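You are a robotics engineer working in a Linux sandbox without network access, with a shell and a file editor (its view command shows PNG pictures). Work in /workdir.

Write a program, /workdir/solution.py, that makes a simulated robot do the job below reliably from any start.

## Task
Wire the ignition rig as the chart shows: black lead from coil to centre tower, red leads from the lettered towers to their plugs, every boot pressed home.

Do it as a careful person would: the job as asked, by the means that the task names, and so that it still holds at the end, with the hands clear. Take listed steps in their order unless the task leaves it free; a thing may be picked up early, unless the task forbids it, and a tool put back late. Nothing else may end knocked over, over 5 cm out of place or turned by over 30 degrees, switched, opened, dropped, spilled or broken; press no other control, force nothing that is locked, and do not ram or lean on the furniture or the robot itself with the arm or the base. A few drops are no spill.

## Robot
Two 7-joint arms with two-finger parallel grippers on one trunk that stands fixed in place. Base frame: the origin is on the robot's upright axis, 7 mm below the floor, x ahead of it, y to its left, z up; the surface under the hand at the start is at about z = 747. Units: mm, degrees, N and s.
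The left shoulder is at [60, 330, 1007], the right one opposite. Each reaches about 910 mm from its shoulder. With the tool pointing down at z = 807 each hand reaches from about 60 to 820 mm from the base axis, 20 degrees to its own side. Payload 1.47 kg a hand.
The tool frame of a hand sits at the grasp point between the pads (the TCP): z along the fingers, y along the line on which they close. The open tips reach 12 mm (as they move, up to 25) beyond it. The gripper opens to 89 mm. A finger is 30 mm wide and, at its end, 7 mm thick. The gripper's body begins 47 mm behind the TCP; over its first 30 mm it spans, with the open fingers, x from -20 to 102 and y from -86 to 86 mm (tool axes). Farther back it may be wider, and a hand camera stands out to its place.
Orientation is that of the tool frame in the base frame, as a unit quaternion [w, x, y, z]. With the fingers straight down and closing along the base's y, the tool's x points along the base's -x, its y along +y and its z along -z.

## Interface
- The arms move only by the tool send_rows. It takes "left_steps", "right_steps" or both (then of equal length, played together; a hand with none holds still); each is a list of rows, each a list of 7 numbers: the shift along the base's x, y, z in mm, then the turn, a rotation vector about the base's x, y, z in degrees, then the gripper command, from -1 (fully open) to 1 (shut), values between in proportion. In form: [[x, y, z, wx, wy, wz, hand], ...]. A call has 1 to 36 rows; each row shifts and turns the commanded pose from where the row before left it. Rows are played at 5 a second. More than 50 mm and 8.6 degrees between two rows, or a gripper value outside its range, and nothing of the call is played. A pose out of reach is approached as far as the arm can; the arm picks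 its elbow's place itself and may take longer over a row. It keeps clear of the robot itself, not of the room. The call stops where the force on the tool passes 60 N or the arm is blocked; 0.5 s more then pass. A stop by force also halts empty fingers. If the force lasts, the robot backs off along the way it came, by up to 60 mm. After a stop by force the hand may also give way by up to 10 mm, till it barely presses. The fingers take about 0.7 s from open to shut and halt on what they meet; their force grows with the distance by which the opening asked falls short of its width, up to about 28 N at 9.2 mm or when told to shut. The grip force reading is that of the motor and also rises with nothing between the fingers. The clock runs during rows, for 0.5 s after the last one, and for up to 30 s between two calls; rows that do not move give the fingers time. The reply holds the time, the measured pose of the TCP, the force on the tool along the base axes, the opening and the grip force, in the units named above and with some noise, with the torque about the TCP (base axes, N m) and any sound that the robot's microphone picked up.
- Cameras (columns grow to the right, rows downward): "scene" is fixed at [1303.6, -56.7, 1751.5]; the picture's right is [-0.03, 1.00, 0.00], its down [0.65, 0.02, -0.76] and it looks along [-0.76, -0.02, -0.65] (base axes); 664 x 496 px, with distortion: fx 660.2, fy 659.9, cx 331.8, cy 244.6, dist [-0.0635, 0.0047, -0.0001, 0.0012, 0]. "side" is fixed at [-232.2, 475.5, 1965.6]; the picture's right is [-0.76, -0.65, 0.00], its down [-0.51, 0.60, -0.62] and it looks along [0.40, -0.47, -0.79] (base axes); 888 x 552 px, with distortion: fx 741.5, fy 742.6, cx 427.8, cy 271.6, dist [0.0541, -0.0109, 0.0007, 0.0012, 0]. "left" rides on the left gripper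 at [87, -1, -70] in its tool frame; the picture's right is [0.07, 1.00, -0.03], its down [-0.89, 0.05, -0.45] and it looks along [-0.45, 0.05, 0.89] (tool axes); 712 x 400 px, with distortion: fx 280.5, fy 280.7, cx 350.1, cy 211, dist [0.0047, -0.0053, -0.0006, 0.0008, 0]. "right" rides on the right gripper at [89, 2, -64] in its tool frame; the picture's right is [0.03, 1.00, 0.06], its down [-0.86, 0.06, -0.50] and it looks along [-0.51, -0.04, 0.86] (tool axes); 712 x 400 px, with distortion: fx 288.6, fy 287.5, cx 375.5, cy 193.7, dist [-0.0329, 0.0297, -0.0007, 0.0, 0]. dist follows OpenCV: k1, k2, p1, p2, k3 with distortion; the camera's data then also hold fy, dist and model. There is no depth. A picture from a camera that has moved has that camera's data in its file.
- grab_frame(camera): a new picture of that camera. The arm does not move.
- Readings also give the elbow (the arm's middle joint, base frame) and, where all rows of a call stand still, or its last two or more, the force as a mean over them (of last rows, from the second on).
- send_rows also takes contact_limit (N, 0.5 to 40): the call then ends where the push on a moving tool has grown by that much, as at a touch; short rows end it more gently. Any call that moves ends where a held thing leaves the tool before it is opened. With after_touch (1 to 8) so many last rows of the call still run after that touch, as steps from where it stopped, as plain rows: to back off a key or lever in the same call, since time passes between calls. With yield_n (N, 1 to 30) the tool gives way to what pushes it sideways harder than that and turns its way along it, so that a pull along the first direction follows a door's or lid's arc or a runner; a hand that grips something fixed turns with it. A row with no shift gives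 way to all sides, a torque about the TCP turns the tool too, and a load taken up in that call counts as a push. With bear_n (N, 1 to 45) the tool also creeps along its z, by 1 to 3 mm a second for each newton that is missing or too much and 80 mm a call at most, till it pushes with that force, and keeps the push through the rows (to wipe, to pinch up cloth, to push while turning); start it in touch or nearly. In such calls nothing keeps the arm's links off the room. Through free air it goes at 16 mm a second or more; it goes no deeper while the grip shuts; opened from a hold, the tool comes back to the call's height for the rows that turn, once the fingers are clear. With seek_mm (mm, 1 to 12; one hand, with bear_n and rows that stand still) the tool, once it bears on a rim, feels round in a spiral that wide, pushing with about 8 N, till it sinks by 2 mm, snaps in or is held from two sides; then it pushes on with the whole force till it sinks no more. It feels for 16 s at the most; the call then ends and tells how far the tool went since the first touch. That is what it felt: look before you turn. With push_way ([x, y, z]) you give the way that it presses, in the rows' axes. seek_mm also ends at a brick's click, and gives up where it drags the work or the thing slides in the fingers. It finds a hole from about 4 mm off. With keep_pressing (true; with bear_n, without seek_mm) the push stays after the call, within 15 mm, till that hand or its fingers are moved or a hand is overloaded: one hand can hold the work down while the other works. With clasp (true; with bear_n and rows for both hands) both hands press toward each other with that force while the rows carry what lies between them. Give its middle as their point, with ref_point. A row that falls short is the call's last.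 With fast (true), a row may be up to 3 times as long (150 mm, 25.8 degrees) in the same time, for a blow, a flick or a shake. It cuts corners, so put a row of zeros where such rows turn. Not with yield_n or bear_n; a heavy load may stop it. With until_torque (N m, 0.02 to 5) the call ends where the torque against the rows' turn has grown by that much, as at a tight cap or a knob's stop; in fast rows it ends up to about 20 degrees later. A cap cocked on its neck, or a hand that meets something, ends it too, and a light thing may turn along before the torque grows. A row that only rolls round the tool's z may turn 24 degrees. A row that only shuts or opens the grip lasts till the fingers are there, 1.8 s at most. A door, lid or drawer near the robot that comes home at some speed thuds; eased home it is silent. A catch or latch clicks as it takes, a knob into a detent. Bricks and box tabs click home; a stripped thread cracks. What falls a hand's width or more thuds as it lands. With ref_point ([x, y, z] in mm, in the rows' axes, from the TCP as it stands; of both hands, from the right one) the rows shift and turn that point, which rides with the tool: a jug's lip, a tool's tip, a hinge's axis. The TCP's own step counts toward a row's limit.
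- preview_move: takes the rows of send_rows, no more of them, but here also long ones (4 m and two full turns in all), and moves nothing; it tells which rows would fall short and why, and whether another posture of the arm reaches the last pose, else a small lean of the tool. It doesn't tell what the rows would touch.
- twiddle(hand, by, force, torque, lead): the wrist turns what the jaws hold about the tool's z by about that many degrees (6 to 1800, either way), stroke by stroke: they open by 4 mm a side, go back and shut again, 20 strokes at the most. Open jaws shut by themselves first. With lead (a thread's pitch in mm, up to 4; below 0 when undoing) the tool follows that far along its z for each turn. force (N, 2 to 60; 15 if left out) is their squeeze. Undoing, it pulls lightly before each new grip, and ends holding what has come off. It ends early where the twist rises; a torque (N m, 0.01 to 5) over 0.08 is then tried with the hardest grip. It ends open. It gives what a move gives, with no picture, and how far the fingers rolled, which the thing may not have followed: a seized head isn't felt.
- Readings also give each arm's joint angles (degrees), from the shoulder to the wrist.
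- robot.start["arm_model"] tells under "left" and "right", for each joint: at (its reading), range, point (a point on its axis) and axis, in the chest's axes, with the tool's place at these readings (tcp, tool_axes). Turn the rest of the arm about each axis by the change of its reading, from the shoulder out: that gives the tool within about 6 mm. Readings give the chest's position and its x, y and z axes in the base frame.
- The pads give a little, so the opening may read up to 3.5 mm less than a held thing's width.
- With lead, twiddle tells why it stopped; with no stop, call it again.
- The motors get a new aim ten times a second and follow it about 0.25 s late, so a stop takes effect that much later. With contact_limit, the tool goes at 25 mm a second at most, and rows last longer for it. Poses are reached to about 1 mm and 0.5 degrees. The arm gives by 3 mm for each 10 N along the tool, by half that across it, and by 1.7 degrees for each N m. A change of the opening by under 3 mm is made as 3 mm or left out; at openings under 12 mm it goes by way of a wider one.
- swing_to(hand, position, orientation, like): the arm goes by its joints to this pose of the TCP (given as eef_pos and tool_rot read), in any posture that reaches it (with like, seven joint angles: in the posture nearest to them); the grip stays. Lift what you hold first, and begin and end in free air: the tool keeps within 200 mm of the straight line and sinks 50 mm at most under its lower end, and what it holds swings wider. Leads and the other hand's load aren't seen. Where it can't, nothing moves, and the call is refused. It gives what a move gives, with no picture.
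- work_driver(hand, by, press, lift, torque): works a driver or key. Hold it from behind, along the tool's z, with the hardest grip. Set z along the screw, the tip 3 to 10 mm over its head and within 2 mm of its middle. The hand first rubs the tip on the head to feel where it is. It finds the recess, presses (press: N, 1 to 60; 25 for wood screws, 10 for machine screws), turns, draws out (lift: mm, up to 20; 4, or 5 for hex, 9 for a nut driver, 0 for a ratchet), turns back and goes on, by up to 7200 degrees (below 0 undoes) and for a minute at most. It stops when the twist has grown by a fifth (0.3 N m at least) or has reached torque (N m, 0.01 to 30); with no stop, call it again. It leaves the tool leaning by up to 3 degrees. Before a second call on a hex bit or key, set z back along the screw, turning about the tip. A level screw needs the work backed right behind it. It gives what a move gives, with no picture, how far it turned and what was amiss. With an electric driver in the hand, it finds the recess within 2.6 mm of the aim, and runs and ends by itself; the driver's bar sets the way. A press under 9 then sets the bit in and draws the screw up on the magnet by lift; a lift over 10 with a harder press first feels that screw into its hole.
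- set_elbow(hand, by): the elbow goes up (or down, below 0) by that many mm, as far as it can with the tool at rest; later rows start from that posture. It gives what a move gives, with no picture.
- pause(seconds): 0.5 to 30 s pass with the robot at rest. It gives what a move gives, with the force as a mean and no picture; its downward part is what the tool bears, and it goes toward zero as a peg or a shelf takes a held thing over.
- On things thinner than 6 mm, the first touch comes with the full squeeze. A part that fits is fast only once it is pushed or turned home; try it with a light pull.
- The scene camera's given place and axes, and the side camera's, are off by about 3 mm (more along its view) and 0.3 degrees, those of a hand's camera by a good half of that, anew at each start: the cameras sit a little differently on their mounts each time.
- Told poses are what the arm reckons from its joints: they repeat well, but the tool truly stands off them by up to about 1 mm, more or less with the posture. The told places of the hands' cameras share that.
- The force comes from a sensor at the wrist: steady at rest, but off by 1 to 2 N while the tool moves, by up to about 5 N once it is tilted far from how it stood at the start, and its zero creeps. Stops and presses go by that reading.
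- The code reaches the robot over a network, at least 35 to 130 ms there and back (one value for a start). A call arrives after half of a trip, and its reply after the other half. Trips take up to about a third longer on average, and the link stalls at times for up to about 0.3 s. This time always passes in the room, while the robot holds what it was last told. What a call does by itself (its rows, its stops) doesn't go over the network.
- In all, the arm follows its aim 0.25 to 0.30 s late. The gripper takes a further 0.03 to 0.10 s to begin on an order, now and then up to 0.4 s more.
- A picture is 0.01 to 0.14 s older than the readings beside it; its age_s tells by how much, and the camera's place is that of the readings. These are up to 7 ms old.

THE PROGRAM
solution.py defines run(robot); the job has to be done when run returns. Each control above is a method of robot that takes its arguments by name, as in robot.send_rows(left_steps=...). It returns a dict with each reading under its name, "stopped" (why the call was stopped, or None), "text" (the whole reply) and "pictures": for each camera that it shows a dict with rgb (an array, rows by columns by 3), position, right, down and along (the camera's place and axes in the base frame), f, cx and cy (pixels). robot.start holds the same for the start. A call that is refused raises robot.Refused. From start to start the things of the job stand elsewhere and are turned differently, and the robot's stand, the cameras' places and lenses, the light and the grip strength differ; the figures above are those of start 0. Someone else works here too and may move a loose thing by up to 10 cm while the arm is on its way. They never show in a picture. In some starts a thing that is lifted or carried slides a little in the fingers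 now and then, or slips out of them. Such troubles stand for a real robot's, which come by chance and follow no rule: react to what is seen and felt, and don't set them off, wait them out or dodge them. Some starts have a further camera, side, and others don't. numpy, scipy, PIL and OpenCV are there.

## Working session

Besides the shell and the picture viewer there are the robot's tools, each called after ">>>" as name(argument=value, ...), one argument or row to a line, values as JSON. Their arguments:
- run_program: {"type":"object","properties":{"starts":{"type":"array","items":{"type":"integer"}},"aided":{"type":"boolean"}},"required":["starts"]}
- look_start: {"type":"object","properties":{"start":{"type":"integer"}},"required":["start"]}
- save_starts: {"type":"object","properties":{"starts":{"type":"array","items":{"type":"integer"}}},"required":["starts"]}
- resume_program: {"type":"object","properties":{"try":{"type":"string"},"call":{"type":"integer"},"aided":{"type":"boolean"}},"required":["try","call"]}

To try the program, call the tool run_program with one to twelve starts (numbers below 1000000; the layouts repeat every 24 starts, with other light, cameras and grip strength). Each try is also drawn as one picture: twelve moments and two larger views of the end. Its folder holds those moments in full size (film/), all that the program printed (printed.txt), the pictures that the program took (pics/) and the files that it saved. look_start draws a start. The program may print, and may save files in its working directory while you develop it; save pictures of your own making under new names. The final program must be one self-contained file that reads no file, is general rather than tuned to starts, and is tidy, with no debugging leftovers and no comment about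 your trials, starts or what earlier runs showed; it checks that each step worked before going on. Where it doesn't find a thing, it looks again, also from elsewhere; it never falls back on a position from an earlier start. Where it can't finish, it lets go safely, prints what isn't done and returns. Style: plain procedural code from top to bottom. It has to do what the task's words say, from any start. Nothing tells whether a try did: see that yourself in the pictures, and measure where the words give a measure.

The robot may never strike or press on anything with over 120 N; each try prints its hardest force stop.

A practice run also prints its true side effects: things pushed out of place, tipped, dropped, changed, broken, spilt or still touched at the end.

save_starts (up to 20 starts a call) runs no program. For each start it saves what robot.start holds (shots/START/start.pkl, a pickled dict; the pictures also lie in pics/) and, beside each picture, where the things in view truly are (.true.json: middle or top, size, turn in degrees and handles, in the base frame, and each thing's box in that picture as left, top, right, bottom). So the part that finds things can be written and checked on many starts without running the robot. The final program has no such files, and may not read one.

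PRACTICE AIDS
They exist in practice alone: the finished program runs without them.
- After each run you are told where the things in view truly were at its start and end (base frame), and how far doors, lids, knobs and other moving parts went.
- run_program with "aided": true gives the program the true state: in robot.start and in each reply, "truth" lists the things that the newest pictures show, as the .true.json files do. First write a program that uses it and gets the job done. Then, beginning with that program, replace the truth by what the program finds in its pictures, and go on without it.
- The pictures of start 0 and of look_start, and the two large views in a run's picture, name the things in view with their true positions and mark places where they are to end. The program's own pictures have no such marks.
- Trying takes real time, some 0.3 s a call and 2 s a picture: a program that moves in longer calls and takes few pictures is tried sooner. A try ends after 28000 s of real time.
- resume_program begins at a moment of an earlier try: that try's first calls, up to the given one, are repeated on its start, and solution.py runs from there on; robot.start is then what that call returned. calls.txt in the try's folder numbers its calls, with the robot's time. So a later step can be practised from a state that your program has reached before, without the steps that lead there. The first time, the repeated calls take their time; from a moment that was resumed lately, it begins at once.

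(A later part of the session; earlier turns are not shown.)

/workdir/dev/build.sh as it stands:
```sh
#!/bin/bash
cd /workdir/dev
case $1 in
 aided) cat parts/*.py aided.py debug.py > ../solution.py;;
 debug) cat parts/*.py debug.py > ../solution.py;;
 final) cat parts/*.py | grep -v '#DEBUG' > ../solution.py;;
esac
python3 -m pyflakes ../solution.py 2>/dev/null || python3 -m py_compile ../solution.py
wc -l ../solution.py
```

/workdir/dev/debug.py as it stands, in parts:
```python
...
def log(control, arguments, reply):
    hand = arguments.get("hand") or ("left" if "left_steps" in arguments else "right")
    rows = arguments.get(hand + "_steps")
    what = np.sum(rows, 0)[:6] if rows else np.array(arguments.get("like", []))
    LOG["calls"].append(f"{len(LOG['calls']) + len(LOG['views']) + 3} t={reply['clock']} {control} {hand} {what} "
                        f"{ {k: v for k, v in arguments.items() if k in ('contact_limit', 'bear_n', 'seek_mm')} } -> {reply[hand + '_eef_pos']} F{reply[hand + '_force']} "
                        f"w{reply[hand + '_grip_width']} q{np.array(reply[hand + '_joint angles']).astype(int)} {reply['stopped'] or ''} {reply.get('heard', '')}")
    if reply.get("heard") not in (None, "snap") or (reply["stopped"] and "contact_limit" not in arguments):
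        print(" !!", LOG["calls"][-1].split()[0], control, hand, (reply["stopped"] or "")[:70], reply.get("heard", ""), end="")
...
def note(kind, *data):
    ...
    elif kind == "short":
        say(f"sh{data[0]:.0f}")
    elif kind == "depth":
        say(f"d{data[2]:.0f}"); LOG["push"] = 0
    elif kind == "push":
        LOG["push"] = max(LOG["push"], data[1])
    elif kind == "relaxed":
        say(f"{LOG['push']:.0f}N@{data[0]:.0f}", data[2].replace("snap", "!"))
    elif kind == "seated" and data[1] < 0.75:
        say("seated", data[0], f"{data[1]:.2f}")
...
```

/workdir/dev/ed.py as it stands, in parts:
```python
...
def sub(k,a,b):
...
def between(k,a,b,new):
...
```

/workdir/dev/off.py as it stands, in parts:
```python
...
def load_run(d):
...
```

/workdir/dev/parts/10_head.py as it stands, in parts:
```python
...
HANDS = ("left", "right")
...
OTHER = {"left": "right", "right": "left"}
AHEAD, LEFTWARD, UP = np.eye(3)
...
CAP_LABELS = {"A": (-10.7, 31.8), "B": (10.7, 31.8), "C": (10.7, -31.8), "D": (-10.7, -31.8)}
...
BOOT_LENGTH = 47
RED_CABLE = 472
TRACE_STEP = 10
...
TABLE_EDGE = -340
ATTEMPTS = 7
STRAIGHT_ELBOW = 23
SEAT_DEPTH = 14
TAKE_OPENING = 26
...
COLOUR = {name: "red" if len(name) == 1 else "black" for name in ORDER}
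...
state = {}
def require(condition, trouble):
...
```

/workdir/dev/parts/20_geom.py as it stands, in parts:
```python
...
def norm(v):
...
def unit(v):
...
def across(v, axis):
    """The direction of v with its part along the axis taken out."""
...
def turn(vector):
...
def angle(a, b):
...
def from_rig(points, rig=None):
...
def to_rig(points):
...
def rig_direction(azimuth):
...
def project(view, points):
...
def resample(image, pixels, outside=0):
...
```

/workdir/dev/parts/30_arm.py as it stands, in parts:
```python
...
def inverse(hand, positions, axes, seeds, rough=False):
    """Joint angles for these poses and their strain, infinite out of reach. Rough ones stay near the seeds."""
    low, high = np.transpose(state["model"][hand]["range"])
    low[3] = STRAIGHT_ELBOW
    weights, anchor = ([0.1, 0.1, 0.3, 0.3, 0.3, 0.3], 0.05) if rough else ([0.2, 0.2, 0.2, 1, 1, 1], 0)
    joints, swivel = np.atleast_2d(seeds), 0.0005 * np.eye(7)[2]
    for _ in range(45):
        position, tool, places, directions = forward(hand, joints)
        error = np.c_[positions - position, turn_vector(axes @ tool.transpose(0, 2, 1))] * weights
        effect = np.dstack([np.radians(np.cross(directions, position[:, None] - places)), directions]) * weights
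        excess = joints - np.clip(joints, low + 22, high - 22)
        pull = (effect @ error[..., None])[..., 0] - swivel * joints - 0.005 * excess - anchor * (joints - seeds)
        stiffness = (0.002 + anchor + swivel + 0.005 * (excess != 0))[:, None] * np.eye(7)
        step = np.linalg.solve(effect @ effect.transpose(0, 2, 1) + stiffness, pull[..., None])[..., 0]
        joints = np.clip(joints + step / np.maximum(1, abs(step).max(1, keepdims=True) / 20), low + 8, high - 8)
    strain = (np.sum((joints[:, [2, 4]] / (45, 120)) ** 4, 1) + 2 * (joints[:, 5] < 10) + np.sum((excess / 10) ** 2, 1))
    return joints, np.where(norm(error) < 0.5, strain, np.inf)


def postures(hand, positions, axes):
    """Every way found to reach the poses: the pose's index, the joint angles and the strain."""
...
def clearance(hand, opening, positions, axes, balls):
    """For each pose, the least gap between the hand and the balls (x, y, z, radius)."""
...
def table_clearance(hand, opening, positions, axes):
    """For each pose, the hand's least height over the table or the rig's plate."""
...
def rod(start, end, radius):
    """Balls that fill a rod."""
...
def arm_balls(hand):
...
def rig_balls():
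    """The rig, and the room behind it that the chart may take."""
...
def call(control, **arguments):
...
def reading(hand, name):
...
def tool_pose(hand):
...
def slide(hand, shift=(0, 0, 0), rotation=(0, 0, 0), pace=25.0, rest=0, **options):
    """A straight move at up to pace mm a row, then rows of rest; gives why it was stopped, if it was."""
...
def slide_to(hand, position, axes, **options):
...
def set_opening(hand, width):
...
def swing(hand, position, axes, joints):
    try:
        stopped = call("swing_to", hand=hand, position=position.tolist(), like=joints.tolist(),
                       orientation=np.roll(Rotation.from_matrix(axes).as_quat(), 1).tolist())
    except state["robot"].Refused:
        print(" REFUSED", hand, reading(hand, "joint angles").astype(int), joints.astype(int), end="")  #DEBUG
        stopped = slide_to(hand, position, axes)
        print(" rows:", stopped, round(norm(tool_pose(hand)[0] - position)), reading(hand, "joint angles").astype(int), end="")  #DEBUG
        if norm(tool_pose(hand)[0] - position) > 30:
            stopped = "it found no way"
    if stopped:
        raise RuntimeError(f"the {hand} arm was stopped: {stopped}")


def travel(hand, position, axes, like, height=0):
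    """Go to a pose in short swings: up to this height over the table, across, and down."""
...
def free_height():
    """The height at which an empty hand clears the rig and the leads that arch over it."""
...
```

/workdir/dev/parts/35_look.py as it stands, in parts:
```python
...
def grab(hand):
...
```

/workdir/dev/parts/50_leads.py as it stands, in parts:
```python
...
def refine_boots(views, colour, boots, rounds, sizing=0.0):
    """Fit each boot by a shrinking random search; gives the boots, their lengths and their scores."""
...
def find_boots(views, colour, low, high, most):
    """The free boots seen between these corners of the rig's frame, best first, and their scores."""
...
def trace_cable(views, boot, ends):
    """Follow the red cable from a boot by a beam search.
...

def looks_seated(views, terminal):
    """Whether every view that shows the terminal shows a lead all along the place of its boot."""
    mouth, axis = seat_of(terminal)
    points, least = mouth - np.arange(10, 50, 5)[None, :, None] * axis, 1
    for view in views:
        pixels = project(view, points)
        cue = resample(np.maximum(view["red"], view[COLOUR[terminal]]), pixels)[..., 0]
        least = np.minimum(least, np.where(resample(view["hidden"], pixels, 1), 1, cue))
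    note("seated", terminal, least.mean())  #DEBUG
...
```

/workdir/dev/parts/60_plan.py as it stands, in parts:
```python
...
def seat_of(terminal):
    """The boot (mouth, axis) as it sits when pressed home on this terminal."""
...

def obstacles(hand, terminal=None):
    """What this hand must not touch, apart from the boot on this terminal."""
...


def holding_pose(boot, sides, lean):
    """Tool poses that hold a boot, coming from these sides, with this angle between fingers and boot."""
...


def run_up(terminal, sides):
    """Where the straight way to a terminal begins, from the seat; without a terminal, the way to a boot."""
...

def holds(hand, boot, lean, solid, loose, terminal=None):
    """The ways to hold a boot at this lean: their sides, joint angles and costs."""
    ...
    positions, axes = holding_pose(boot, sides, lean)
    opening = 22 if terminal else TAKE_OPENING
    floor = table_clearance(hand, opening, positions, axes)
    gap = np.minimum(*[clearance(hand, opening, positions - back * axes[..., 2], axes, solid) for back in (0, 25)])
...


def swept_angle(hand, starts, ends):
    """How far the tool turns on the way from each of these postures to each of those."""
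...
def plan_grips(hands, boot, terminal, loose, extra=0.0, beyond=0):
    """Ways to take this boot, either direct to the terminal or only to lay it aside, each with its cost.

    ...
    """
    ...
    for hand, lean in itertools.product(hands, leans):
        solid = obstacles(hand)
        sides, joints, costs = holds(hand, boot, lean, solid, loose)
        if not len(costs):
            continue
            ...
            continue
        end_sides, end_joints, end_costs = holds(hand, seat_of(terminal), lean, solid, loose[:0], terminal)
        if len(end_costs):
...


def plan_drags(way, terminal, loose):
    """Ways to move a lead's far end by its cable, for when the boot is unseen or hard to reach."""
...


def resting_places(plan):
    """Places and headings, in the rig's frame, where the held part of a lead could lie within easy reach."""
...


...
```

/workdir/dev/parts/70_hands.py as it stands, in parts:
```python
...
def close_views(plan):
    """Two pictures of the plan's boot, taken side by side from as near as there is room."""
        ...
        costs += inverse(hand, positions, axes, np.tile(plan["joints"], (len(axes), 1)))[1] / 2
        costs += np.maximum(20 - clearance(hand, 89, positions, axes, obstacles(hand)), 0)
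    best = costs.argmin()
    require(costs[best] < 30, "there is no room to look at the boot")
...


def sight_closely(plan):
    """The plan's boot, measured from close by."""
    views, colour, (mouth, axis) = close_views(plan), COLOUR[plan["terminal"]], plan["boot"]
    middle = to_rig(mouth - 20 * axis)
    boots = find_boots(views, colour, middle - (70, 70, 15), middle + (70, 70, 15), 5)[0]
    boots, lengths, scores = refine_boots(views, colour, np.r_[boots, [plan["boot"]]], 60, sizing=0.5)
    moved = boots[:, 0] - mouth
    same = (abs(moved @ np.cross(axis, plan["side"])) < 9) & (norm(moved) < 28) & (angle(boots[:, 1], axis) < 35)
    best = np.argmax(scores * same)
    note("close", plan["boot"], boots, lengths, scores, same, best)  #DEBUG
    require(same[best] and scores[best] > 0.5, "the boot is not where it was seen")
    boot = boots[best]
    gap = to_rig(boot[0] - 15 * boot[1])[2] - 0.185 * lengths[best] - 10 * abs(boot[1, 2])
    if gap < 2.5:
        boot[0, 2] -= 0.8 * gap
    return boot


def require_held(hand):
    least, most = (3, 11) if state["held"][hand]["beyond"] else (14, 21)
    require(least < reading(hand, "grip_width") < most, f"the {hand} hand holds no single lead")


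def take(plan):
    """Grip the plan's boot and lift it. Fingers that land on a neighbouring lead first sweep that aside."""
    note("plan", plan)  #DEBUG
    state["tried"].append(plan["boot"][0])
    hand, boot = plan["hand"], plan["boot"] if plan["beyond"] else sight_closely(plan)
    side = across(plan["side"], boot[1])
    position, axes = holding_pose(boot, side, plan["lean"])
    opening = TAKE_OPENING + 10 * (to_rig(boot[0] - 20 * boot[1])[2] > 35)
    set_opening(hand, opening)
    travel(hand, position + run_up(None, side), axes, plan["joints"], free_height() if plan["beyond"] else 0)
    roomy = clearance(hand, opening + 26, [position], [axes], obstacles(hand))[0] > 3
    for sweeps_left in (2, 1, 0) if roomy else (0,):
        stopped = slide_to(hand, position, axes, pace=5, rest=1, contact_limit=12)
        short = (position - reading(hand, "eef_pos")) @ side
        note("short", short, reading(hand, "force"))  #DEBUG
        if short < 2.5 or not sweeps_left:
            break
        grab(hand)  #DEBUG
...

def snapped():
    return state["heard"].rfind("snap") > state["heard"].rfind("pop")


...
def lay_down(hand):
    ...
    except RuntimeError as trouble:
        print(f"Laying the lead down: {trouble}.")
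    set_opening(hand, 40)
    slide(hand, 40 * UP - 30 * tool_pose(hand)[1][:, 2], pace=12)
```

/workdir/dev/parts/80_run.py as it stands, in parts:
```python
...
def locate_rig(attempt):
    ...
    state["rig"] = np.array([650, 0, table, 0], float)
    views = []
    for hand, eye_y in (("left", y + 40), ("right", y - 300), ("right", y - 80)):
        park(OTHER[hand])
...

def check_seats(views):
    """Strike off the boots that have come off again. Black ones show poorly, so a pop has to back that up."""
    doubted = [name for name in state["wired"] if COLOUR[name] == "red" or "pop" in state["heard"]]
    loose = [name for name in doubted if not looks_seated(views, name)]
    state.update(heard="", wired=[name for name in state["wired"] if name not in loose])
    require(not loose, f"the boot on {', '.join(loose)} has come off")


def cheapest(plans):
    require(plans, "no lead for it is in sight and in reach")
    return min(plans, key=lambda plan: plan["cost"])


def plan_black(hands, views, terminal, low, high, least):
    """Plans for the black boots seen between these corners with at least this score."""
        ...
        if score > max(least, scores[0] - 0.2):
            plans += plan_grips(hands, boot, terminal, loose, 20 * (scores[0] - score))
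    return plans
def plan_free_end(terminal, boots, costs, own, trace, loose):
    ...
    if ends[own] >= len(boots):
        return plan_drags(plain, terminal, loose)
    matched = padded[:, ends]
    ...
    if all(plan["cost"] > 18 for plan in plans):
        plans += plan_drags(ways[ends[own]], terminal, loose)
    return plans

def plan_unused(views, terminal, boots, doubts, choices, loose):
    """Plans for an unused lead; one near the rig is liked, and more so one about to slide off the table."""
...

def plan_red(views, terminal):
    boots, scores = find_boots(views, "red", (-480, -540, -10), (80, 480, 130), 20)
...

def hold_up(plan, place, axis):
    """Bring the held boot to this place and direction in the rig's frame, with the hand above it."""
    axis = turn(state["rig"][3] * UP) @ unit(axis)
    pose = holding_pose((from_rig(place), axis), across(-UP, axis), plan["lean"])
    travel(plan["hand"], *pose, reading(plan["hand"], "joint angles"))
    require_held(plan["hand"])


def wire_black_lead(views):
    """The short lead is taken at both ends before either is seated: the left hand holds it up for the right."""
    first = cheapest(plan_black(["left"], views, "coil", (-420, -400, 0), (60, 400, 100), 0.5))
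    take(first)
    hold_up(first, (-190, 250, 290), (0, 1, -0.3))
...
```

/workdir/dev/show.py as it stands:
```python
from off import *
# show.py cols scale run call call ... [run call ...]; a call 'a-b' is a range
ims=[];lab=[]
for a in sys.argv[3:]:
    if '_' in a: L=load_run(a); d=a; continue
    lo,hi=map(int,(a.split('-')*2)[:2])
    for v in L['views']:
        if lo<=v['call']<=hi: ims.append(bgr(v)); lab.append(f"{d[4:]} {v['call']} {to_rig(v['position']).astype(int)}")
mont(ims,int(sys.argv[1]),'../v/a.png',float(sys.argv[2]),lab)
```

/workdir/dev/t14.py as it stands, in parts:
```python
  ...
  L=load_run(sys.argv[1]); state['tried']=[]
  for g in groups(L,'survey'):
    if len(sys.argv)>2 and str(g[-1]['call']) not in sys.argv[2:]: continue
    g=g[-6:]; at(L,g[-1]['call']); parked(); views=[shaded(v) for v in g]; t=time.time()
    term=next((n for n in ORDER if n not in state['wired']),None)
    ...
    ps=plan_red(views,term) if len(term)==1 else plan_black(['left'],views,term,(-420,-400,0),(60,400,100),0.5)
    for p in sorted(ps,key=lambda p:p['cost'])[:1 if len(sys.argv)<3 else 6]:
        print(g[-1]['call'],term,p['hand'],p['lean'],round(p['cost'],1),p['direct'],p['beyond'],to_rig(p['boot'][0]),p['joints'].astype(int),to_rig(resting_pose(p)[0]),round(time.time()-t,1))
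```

```bash
cd /workdir/dev && python3 show.py 3 0.7 012_start21 431 012_start3 377 012_start13 172-182; grep -E '^(43[2-9]|44[0-4]) ' ../runs/012_start21/moves.txt | cut -c1-150; grep -E '^(17[3-7]) ' ../runs/012_start13/moves.txt | cut -c1-190; sed -n '429,431p' ../runs/012_start21/calls.txt | cut -c1-300
```

```text
432 t=598.5 send_rows right [0. 0. 0. 0. 0. 0.] {} -> [232.3, -350.7, 770.5] F[-0.3, -0.6, 2.4] w52.0 q[ 10 -17  -1 172 -23  45 120]  
433 t=599.3 send_rows right [ 3.7 -0.8 19.2 -0.1  0.8  0.3] {} -> [234.1, -351.2, 785.5] F[0.5, -0.2, 0.8] w52.0 q[ 10 -20  -1 171 -21  51 117]  
434 t=600.6 send_rows right [0. 0. 0. 0. 0. 0.] {} -> [234.0, -351.3, 785.4] F[0.4, -0.3, 0.7] w25.9 q[ 10 -20  -1 171 -21  51 118]  
435 t=602.4 send_rows right [ -4.4   0.3 -19.9  -0.   -0.5   0. ] {'contact_limit': 12} -> [233.0, -351.1, 769.1] F[2.9, -4.3, 10.5] w26.4 q[  9 -17  
437 t=604.6 send_rows right [0. 0. 0. 0. 0. 0.] {} -> [232.3, -351.2, 770.2] F[-0.4, -0.3, 2.3] w52.0 q[  9 -17  -1 172 -23  45 120]  
438 t=605.4 send_rows right [ 3.7 -0.3 19.5 -0.3  0.7 -0.1] {} -> [233.1, -351.0, 784.9] F[0.3, -0.3, 0.7] w52.0 q[ 10 -20   0 171 -20  51 118]  
439 t=606.6 send_rows right [0. 0. 0. 0. 0. 0.] {} -> [233.0, -351.2, 784.9] F[0.2, -0.4, 0.7] w25.9 q[ 10 -20   0 171 -20  51 118]  
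440 t=608.3 send_rows right [ -3.4   0.2 -19.4   0.3  -0.7  -0.1] {'contact_limit': 12} -> [232.9, -351.0, 769.3] F[2.5, -5.2, 9.9] w26.4 q[  9 -17   
441 t=609.3 send_rows right [0. 0. 0. 0. 0. 0.] {} -> [231.9, -350.4, 769.1] F[1.4, 0.0, 9.9] w16.0 q[  9 -17   0 172 -22  45 120]  
442 t=610.7 send_rows right [ 9.  -0.7 33.8  0.   0.   0. ] {} -> [238.5, -351.9, 799.9] F[0.5, -0.5, 0.5] w16.0 q[ 10 -23   0 170 -19  54 116]  
444 t=612.0 swing_to right [ 17.  -20.1  -3.1 166.9 -29.6  43.8 132.1] {} -> [308.1, -322.7, 806.9] F[0.0, -0.7, 0.2] w16.0 q[ 15 -20  -1 167 -28  43 
173 t=248.2 send_rows right [0. 0. 0. 0. 0. 0.] {} -> [304.9, -123.4, 812.9] F[-0.8, -0.1, 0.2] w26.8 q[ 80  47 -45 103  17 103 153]  
174 t=249.9 swing_to right [ 38.3   9.   -6.1 137.6  20.1  72.3 148.3] {} -> [248.5, -128.9, 811.0] F[-0.1, -0.2, 0.3] w26.8 q[ 38   9  -6 137  20  72 148]  
175 t=251.8 send_rows right [-39.4 -24.3  -3.1  -1.1 -40.7  -7.9] {} -> [208.7, -154.2, 808.1] F[-0.6, 0.0, 0.2] w26.8 q[ 33 -32  21 174  18  39 175]  
176 t=254.3 send_rows right [  2.2   2.6 -35.2   0.1   0.2   0.3] {'contact_limit': 12} -> [211.1, -150.9, 773.2] F[-0.3, 0.0, 0.2] w26.8 q[ 20 -23  38 173  30  29 167]  
177 t=255.4 send_rows right [0. 0. 0. 0. 0. 0.] {} -> [211.1, -151.0, 773.1] F[-0.4, -0.1, 0.2] w18.0 q[ 20 -23  38 173  30  29 167]  
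429 594.3 s swing_to
430 596.5 s send_rows
431 596.6 s grab_frame
```

View /workdir/v/a.png

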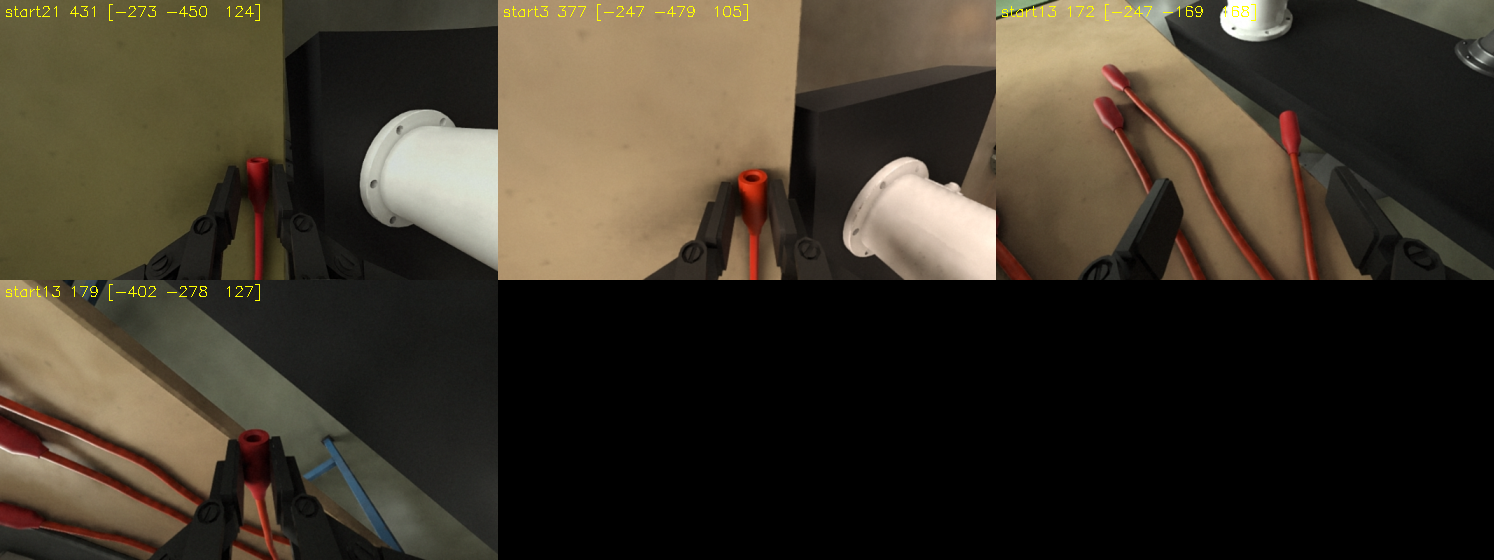

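```bash
cd /workdir/dev && cat > t21.py <<'E'
from off import *
def bow(name,h1,h2):
    t=np.linspace(0,1,40)[:,None]; (a,da),(b,db)=seat_of(name),seat_of(state['mate'][name]); a=a-47*da;b=b-47*db
    return (1-t)**3*a+3*t*(1-t)**2*(a-h1*da)+3*t*t*(1-t)*(b-h2*db)+t**3*b
for d in ['011_start1','011_start4','011_start18','012_start3','012_start7','012_start21']:
    L=load_run(d); state.setdefault('mate',{'coil':'centre','A':'1','B':'3','C':'4','D':'2'}); seen={}
    for v in L['views'][-14:]:
        for t in v['truth'] or []:
            if 'corners' in t and 'lead' in t['name']:
                c=np.array(t['corners'])
                for n in ('coil','A','B','C','D'):
                    if all(norm(c-seat_of(m)[0]+43*seat_of(m)[1]).min()<10 for m in (n,state['mate'][n])): seen[n]=t
    for n,t in sorted(seen.items()):
        b=bow(n,*((125,125) if n=='coil' else (190,280)))
        print(d[9:],n,to_rig(np.array(t['centre'])).astype(int),to_rig(b.mean(0)).astype(int),int(t['top_z']-state['rig'][2]),int(to_rig(b)[:,2].max()),[int(norm(b-c).min()) for c in t['corners']],int(norm(np.diff(b,axis=0)).sum()))
E
python3 t21.py
```

```text
1 C [ -84 -145  137] [ -84 -157  150] 207 220 [30, 2, 1, 24] 510
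1 D [-107 -109  155] [-109 -102  150] 240 220 [3, 1, 6, 2] 433
1 coil [ 12  62 222] [  0  62 224] 263 257 [1, 3, 15, 1] 250
4 A [-112  -61  154] [-109  -50  150] 239 220 [5, 3, 1, 1] 431
4 B [ -72 -101  137] [ -84 -104  150] 218 220 [29, 1, 0, 0] 506
4 C [ -80 -149  152] [ -84 -157  150] 222 220 [28, 4, 1, 7] 510
4 D [-115 -106  152] [-109 -102  150] 236 220 [8, 2, 1, 20] 433
4 coil [  8  61 221] [  0  62 224] 258 257 [1, 4, 8, 1] 250
18 A [-111  -55  152] [-109  -50  150] 231 220 [8, 7, 8, 26] 431
18 B [-75 -96 107] [ -84 -104  150] 193 220 [38, 8, 7, 8] 506
18 C [ -79 -150  148] [ -84 -157  150] 216 220 [34, 7, 8, 11] 510
18 D [-115 -111  146] [-109 -102  150] 228 220 [4, 7, 7, 20] 433
18 coil [  6  60 213] [  0  62 224] 254 257 [6, 8, 5, 6] 250
3 A [-120  -62  128] [-109  -50  150] 203 220 [36, 15, 3, 5] 431
3 B [-64 -95 103] [ -84 -105  150] 200 220 [37, 4, 3, 6] 506
3 C [ -83 -151  148] [ -84 -157  150] 217 220 [31, 4, 5, 14] 510
3 D [-115 -110  129] [-109 -102  150] 210 220 [23, 3, 4, 36] 433
3 coil [ 10  61 216] [  0  62 224] 257 257 [3, 3, 10, 3] 250
7 B [ -73 -100  138] [ -84 -104  150] 217 220 [31, 3, 2, 2] 506
7 C [ -81 -150  147] [ -84 -157  150] 217 220 [30, 3, 5, 11] 510
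7 coil [  8  61 218] [  0  62 224] 259 257 [2, 3, 10, 2] 250
21 B [-67 -97 140] [ -84 -105  150] 221 220 [26, 6, 5, 5] 506
21 C [ -76 -154  154] [ -84 -157  150] 220 220 [34, 7, 7, 6] 510
21 coil [  9  58 211] [  0  62 224] 248 257 [5, 6, 28, 5] 250
```

```bash
cd /workdir/dev && cat ed.py && python3 - <<'E'
from ed import *
# joint limit towards the trunk
sub(30,'''    low[3] = STRAIGHT_ELBOW
''','''    low[3], high[0] = STRAIGHT_ELBOW, INWARD_SHOULDER
''')
sub(10,'STRAIGHT_ELBOW = 23\n','STRAIGHT_ELBOW, INWARD_SHOULDER = 23, 86\n')
sub(30,'''    except state["robot"].Refused:
        print(" REFUSED", hand, reading(hand, "joint angles").astype(int), joints.astype(int), end="")  #DEBUG
''','''    except state["robot"].Refused:
        print(" REFUSED", hand, reading(hand, "joint angles").astype(int), joints.astype(int), position.astype(int), traceback.format_exc().strip().split("Refused")[-1][:150], end="")  #DEBUG
''')
# seat check
between(50,'def looks_seated',None,'''def seat_evidence(views, terminal):
    """How plainly every view of the terminal shows a lead all along the place of its boot, from 0 to 1."""
    mouth, axis = seat_of(terminal)
    points, least = mouth - np.arange(10, 50, 5)[None, :, None] * axis, 1
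    for view in views:
        pixels = project(view, points)
        cue = resample(view["red"] if terminal.isdigit() else np.maximum(view["red"], view["black"]), pixels)
        least = np.minimum(least, np.where(resample(view["hidden"], pixels, 1), 1, cue[..., 0]))
    note("seated", terminal, least.mean())  #DEBUG
    return least.mean()


''')
between(80,'def check_seats','def cheapest','''def check_seats(views):
    """Strike off the boots that have come off again; after a pop, less evidence of that is needed."""
    least = 0.55 if "pop" in state["heard"] else 0.25
    loose = [name for name in state["wired"] if seat_evidence(views, name) < least]
    state.update(heard="", wired=[name for name in state["wired"] if name not in loose])
    require(not loose, f"the boot on {', '.join(loose)} has come off")


''')
# obstacles
between(60,'def obstacles','def holding_pose','''def arch(terminal):
    """Balls round the finished lead that rises from this terminal, taken as a smooth bow."""
    (start, start_axis), (end, end_axis) = seat_of(terminal), seat_of(state["mate"][terminal])
    rise, fall = (125, 125) if COLOUR[terminal] == "black" else (180, 270)
    t = np.linspace(0, 1, 30)[:, None]
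    points = ((1 - t) ** 2 * ((1 + 2 * t) * (start - BOOT_LENGTH * start_axis) - 3 * t * rise * start_axis)
              + t ** 2 * ((3 - 2 * t) * (end - BOOT_LENGTH * end_axis) - 3 * (1 - t) * fall * end_axis))
    return np.c_[points, 5 + rise / 2 * t * (1 - t)]


def obstacles(hand, arches=True):
    """Balls round what this hand must not touch."""
    shoulder = state["chest"] + state["model"][hand]["point"][0]
    parts = [rig_balls(), arm_balls(OTHER[hand]) + (0, 0, 0, 10), rod(shoulder - 270 * UP, shoulder, 95)]
    for name in state["wired"]:
        mouth, axis = seat_of(name)
        parts += [rod(mouth - 7 * axis, mouth - 32 * axis, 9.5), rod(mouth - 40 * axis, mouth - 92 * axis, 5)]
        if arches and name in ("coil", *CAP_LABELS) and state["mate"][name] in state["wired"]:
            parts.append(arch(name))
    return np.vstack(parts)


''')
sub(60,'''        solid = obstacles(hand)
        sides, joints, costs = holds(hand, boot, lean, solid, loose)
''','''        sides, joints, costs = holds(hand, boot, lean, loose)
''')
sub(60,'holds(hand, seat_of(terminal), lean, solid, loose[:0], terminal)','holds(hand, seat_of(terminal), lean, loose[:0], terminal)')
sub(60,'def holds(hand, boot, lean, solid, loose, terminal=None):','def holds(hand, boot, lean, loose, terminal=None):')
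sub(60,'''    opening = 22 if terminal else TAKE_OPENING
''','''    opening, solid = 22 if terminal else TAKE_OPENING, obstacles(hand, arches=not terminal)
''')
between(60,'def plan_drags','def resting_places','''def plan_drags(way, length, terminal, loose):
    """Ways to move a boot that is unseen or hard to reach by its cable, which ends this far along the way."""
    u, _, z = to_rig(way).T
    beyond = length + BOOT_LENGTH - TRACE_STEP * np.arange(len(way))
    handy = np.flatnonzero((u > TABLE_EDGE) & (u < -85) & (z > -10) & (z < 110) & (beyond > 65) & (beyond < 320))
    plans = []
    for index in handy[handy >= 3][::-4][:4]:
        place = np.maximum(way[index] - 4 * UP, (-np.inf, -np.inf, state["rig"][2] + 8))
        piece = np.array([place, unit(way[index] - way[index - 3])])
        plans += plan_grips(HANDS, piece, terminal, loose, 2 + beyond[index] / 60, beyond[index])
    return plans


''')
sub(80,'return plan_drags(plain, terminal, loose)','return plan_drags(plain, RED_CABLE, terminal, loose)')
sub(80,'plans += plan_drags(ways[ends[own]], terminal, loose)','plans += plan_drags(ways[ends[own]], RED_CABLE, terminal, loose)')
between(80,'def plan_unused','def plan_red','''def precedence(way):
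    """A cost that orders unused leads: those among the plugs, those about to slide off, then from the rig on."""
    u, v, _ = to_rig(way).T
    if np.any((u > -45) & (v < -95) & (v > -320)):
        return -25
    return 0 if u.min() < TABLE_EDGE - 15 else -u.mean() / 14


def plan_unused(views, terminal, boots, doubts, choices, loose):
    """Plans for an unused lead, best by its right end, so that the rest comes to lie before the towers."""
    plans, drags = [], []
    for index in choices:
        costs, ways, plain = trace_cable(views, boots[index], boots)
        paired = np.min(costs + doubts) + doubts[index] < 28
        way = ways[np.argmin(costs + doubts)] if paired else plain
        if not paired and (len(way) < 25 or doubts[index] > 1):
            continue
        leftward = (boots[index, 0] - way[-1]) @ rig_direction(90) > 0
        extra = 2 * doubts[index] + 5 * (not paired) + precedence(np.r_[boots[index, :1], way])
        plans += plan_grips(HANDS if leftward else ["right"], boots[index], terminal, loose, extra + 30 * leftward)
        drags.append((extra, way, RED_CABLE) if leftward else (extra, way[::-1], TRACE_STEP * (len(way) - 1)))
    for extra, way, length in sorted(drags, key=lambda drag: drag[0]):
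        if all(plan["cost"] > extra + 18 for plan in plans):
            plans += [{**plan, "cost": plan["cost"] + extra} for plan in plan_drags(way, length, terminal, loose)]
    return plans


''')
# close look
sub(70,'''        costs += np.maximum(20 - clearance(hand, 89, positions, axes, obstacles(hand)), 0)
''','''        gaps = [clearance(hand, 89, positions + rise * UP, axes, obstacles(hand)) for rise in (0, 50, 100)]
        costs += np.maximum(20 - np.min(gaps, 0), 0)
''')
between(70,'def sight_closely','def snapped','''def sight_closely(plan):
    """The plan's boot, measured from close by. A red one has to be where it was, or it may be a neighbour."""
    views, colour, (mouth, axis) = close_views(plan), COLOUR[plan["terminal"]], plan["boot"]
    middle, reach = to_rig(mouth - 20 * axis), np.array((70, 70, 15 if colour == "red" else 65))
    boots = find_boots(views, colour, middle - reach, middle + reach, 5)[0]
    boots, lengths, scores = refine_boots(views, colour, np.r_[boots, [plan["boot"]]], 60, sizing=0.5)
    moved, (aside, away) = boots[:, 0] - mouth, (9, 28) if colour == "red" else (70, 70)
    same = (abs(moved @ np.cross(axis, plan["side"])) < aside) & (norm(moved) < away) & (angle(boots[:, 1], axis) < 35)
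    best = np.argmax(scores * same)
    note("close", plan["boot"], boots, lengths, scores, same, best)  #DEBUG
    require(same[best] and scores[best] > 0.5, "the boot is not where it was seen")
    boot = boots[best]
    gap = to_rig(boot[0] - 15 * boot[1])[2] - 0.185 * lengths[best] - 10 * abs(boot[1, 2])
    if gap < 2.5:
        boot[0, 2] -= 0.8 * gap
    return boot


def grips_one(plan):
    least, most = (3, 9) if plan["beyond"] else (14, 21)
    return least < reading(plan["hand"], "grip_width") < most


def require_held(hand):
    require(grips_one(state["held"][hand]), f"the lead has slipped in the {hand} hand")


def lower(hand, position, axes, side):
    """Go gently to this pose; gives how far short of it the fingers stay along their way down."""
    slide_to(hand, position, axes, pace=5, rest=1, contact_limit=12)
    note("short", (position - reading(hand, "eef_pos")) @ side, reading(hand, "force"))  #DEBUG
    return (position - reading(hand, "eef_pos")) @ side


def part_neighbours(hand, ahead, axes, side):
    """Set the shut fingers down ahead of a boot's mouth and open them there, to push other leads aside."""
    grab(hand)  #DEBUG
    slide(hand, -22 * side)
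    set_opening(hand, 0)
    for offset in (0, 7, -7):
        slide_to(hand, ahead + offset * axes[:, 1] - 25 * side, axes)
        if lower(hand, ahead + offset * axes[:, 1], axes, side) < 2:
            slide_to(hand, ahead - side, axes)
            break
    set_opening(hand, 46)
    set_opening(hand, 32)
    grab(hand)  #DEBUG


def let_go(hand):
    set_opening(hand, 40)
    slide(hand, 40 * UP - 30 * tool_pose(hand)[1][:, 2], pace=12)


def take(plan):
    """Grip the plan's boot and lift it."""
    note("plan", plan)  #DEBUG
    state["tried"].append(plan["boot"][0])
    hand, boot = plan["hand"], plan["boot"] if plan["beyond"] else sight_closely(plan)
    if norm(boot[0] - plan["boot"][0]) > 15:
        plans = plan_grips([hand], boot, plan["terminal"], plan["loose"])
        plan.update(cheapest([other for other in plans if plan["direct"] or not other["direct"]]))
    side = across(plan["side"], boot[1])
    position, axes = holding_pose(boot, side, plan["lean"])
    opening = TAKE_OPENING + 10 * (to_rig(boot[0] - 20 * boot[1])[2] > 35)
    set_opening(hand, opening)
    travel(hand, position + run_up(None, side), axes, plan["joints"], free_height() if plan["beyond"] else 0)
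    lowest = position - min(table_clearance(hand, opening, position[None], axes[None])[0], 0) * UP
    ahead = lowest + 42 * across(boot[1], UP)
    if lower(hand, lowest, axes, side) > 2.5 and not plan["beyond"]:
        if clearance(hand, 46, [ahead], [axes], obstacles(hand))[0] > 3:
            part_neighbours(hand, ahead, axes, side)
            lower(hand, lowest, axes, side)
    set_opening(hand, 0)
    if not grips_one(plan):
        grab(hand)  #DEBUG
        let_go(hand)
        raise RuntimeError("the fingers caught no single lead")
    miss = reading(hand, "eef_pos") - position
    plan["shortfall"], state["held"][hand] = miss @ axes * (1, 0, 1), plan
    slide(hand, run_up(None, side), pace=10)
    grab(hand)  #DEBUG
    note("held", hand, (boot[0] - position) @ axes - plan["shortfall"], plan["lean"], reading(hand, "grip_width"))  #DEBUG
    require_held(hand)
    require(plan["direct"], "the lead has to be laid aside first")
    require(miss @ side > -3.5, "the grip is too shallow to press with")


''')
sub(70,'''    set_opening(hand, 40)
    slide(hand, 40 * UP - 30 * tool_pose(hand)[1][:, 2], pace=12)


# ''' if False else '''        print(f"Laying the lead down: {trouble}.")
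    set_opening(hand, 40)
    slide(hand, 40 * UP - 30 * tool_pose(hand)[1][:, 2], pace=12)
''','''        print(f"Laying the lead down: {trouble}.")
    let_go(hand)
''')
# cheapest moves to the planning part
between(80,'def cheapest','def plan_black','')
sub(60,'def plan_drags','''def cheapest(plans):
    require(plans, "no lead for it is in sight and in reach")
    return min(plans, key=lambda plan: plan["cost"])


def plan_drags''')
between(80,'def hold_up','def wire_black_lead','''def hold_up(plan, place, axis):
    """Bring the held boot to this place and direction in the rig's frame, with the hand above it."""
    hand, axis = plan["hand"], turn(state["rig"][3] * UP) @ unit(axis)
    position, axes = holding_pose((from_rig(place), axis), across(-UP, axis), plan["lean"])
    _, joints, strain = postures(hand, position[None], axes[None])
    require(len(joints), "the lead can't be held up")
    turning = swept_angle(hand, reading(hand, "joint angles")[None], joints)[0]
    travel(hand, position, axes, joints[np.argmin(strain + (turning / 70) ** 2)])
    require_held(hand)


''')
sub(80,'''        views = []
        for eye in ((-280''','''        call("pause", seconds=3)
        views = []
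        for eye in ((-280''')
sub(80,'''            plans += plan_grips(hands, boot, terminal, loose, 20 * (scores[0] - score))''','''            wrong_end = (boot[1] @ rig_direction(90) > 0) != (terminal == "coil")
            plans += plan_grips(hands, boot, terminal, loose, 20 * (scores[0] - score) + 12 * wrong_end)''')
sub('debug.py','hand = arguments.get("hand") or ("left" if "left_steps" in arguments else "right")','hand = arguments.get("hand") or ("left" if "left_steps" in arguments else "right")')
sub('debug.py','what = np.sum(rows, 0)[:6] if rows else np.array(arguments.get("like", []))','what = np.sum(rows, 0)[:6] if rows else np.array(arguments.get("like", []))')
sub('debug.py','data[1] < 0.75','data[1] < 0.65')
E
sed -i "s/for g in groups(L,'survey'):/for g in surveys(L):/; s/g=g\[-6:\]; at(L,g\[-1\]\['call'\])/at(L,g[-1]['call'])/; s/\[:1 if len(sys.argv)<3 else 6\]/[:1 if len(sys.argv)!=3 else 6]/" t14.py
./build.sh debug; (python3 t14.py 012_start21 74 196 327 374 514 786; python3 t14.py 012_start3 328 465 608 660) > /tmp/a.txt 2>&1 & (python3 t14.py 012_start0 167 255 290 335 384; python3 t14.py 012_start13 165 220 311 399) > /tmp/b.txt 2>&1; wait; cat /tmp/a.txt /tmp/b.txt
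```

```text
import glob
def path(k): return (glob.glob(f'/workdir/dev/parts/{k}_*.py') or ['/workdir/dev/'+str(k)])[0]
def sub(k,a,b):
    f=path(k); s=open(f).read(); assert a in s,(f,a); open(f,'w').write(s.replace(a,b))
def between(k,a,b,new):
    f=path(k); s=open(f).read(); i=s.index(a); j=s.index(b,i) if b else len(s); open(f,'w').write(s[:i]+new+s[j:])
1395 ../solution.py
74 coil left 68 4.7 True 0 [-81.4 244.6   4.8] [ 16  19   0 128 -24  39 129] [-160.   290.7   30.8] 2.1
196 coil left 45 1.5 True 0 [-157.8  316.6    4.5] [ 18  12   0 143 -53  47 146] [-160.   285.7   30.3] 2.8
327 1 right 70 -15.0 True 0 [  -3.1 -233.7   62.1] [ 30  18   0 127 -59  49 143] [-190.  -296.4   30.6] 9.1
374 2 right 70 -12.6 True 0 [  -4.1 -231.    59.1] [ 28  16   0 128 -55  44 138] [-140.  -296.4   30.6] 6.3
514 4 left 85 11.8 True 0 [-108.8  283.     7.3] [  6  12   0 141  -7  26  99] [-140.  -226.9   28.2] 5.0
786 D right 85 17.3 False 0 [-237.1  229.1    6.7] [ 63  45   1  86   0  46 -14] [-283.3  201.4   28.2] 5.0
328 4 right 85 29.1 True 0 [-290.7 -414.6    9.6] [-17 -11   0 167 -14  46  85] [-190.  -421.9   28.2] 6.1
465 C right 85 15.0 False 0 [-330.4   95.9   11. ] [ 64  10   1 144   9  18 -35] [-189.3   93.1   28.2] 5.0
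608 D right 55 4.7 True 0 [-278.6   64.2   10.4] [  56    7    0  149  123   19 -134] [-290.9  176.4   31.1] 5.1
660 A left 45 2.7 True 0 [-107.9  160.5    7.5] [ 49  22   0 129 -62  53 145] [-145.4  237.1   30.3] 4.8
167 1 right 85 13.8 True 0 [-108.  -205.2    9.6] [ 16   6   0 145  -8  32 136] [-190.  -331.9   28.2] 9.3
255 3 right 85 20.9 True 0 [-147.3 -407.3   10.6] [-13  -2   0 159 -35  25 114] [-150.  -391.9   28.2] 6.2
290 3 right 55 27.4 True 0 [-303.2 -338.8   10.7] [ 17  -8  11 168 -29  56 162] [-240.  -307.4   31.1] 5.8
335 4 right 85 30.6 True 0 [ -96.6 -529.6   31. ] [-24   7   0 145 -59  32  95] [-210.  -421.9   28.2] 7.0
384 C left 45 6.3 True 0 [-194.    30.2   10.4] [ 64  39   1  96 -25  81 144] [-257.6   97.9   30.3] 5.3
165 1 right 85 10.7 True 0 [-357.7 -232.1    4.7] [  4 -23  54 170  37  34 160] [-300.  -241.9   28.2] 8.4
220 2 right 85 22.9 True 0 [-203.8 -383.5    6.3] [  6  -9  -1 166 -17  25 117] [-190.  -361.9   28.2] 7.2
311 4 left 70 29.2 False 109 [-103.5 -244.2    8. ] [ 49  38   1 101  27  24 -57] [-140.  -217.4   30.6] 5.5
399 C left 45 3.7 True 0 [-52.7 133.5  19.5] [ 37  25   0 123 -71  50 149] [-139.1  128.    30.3] 5.0
```

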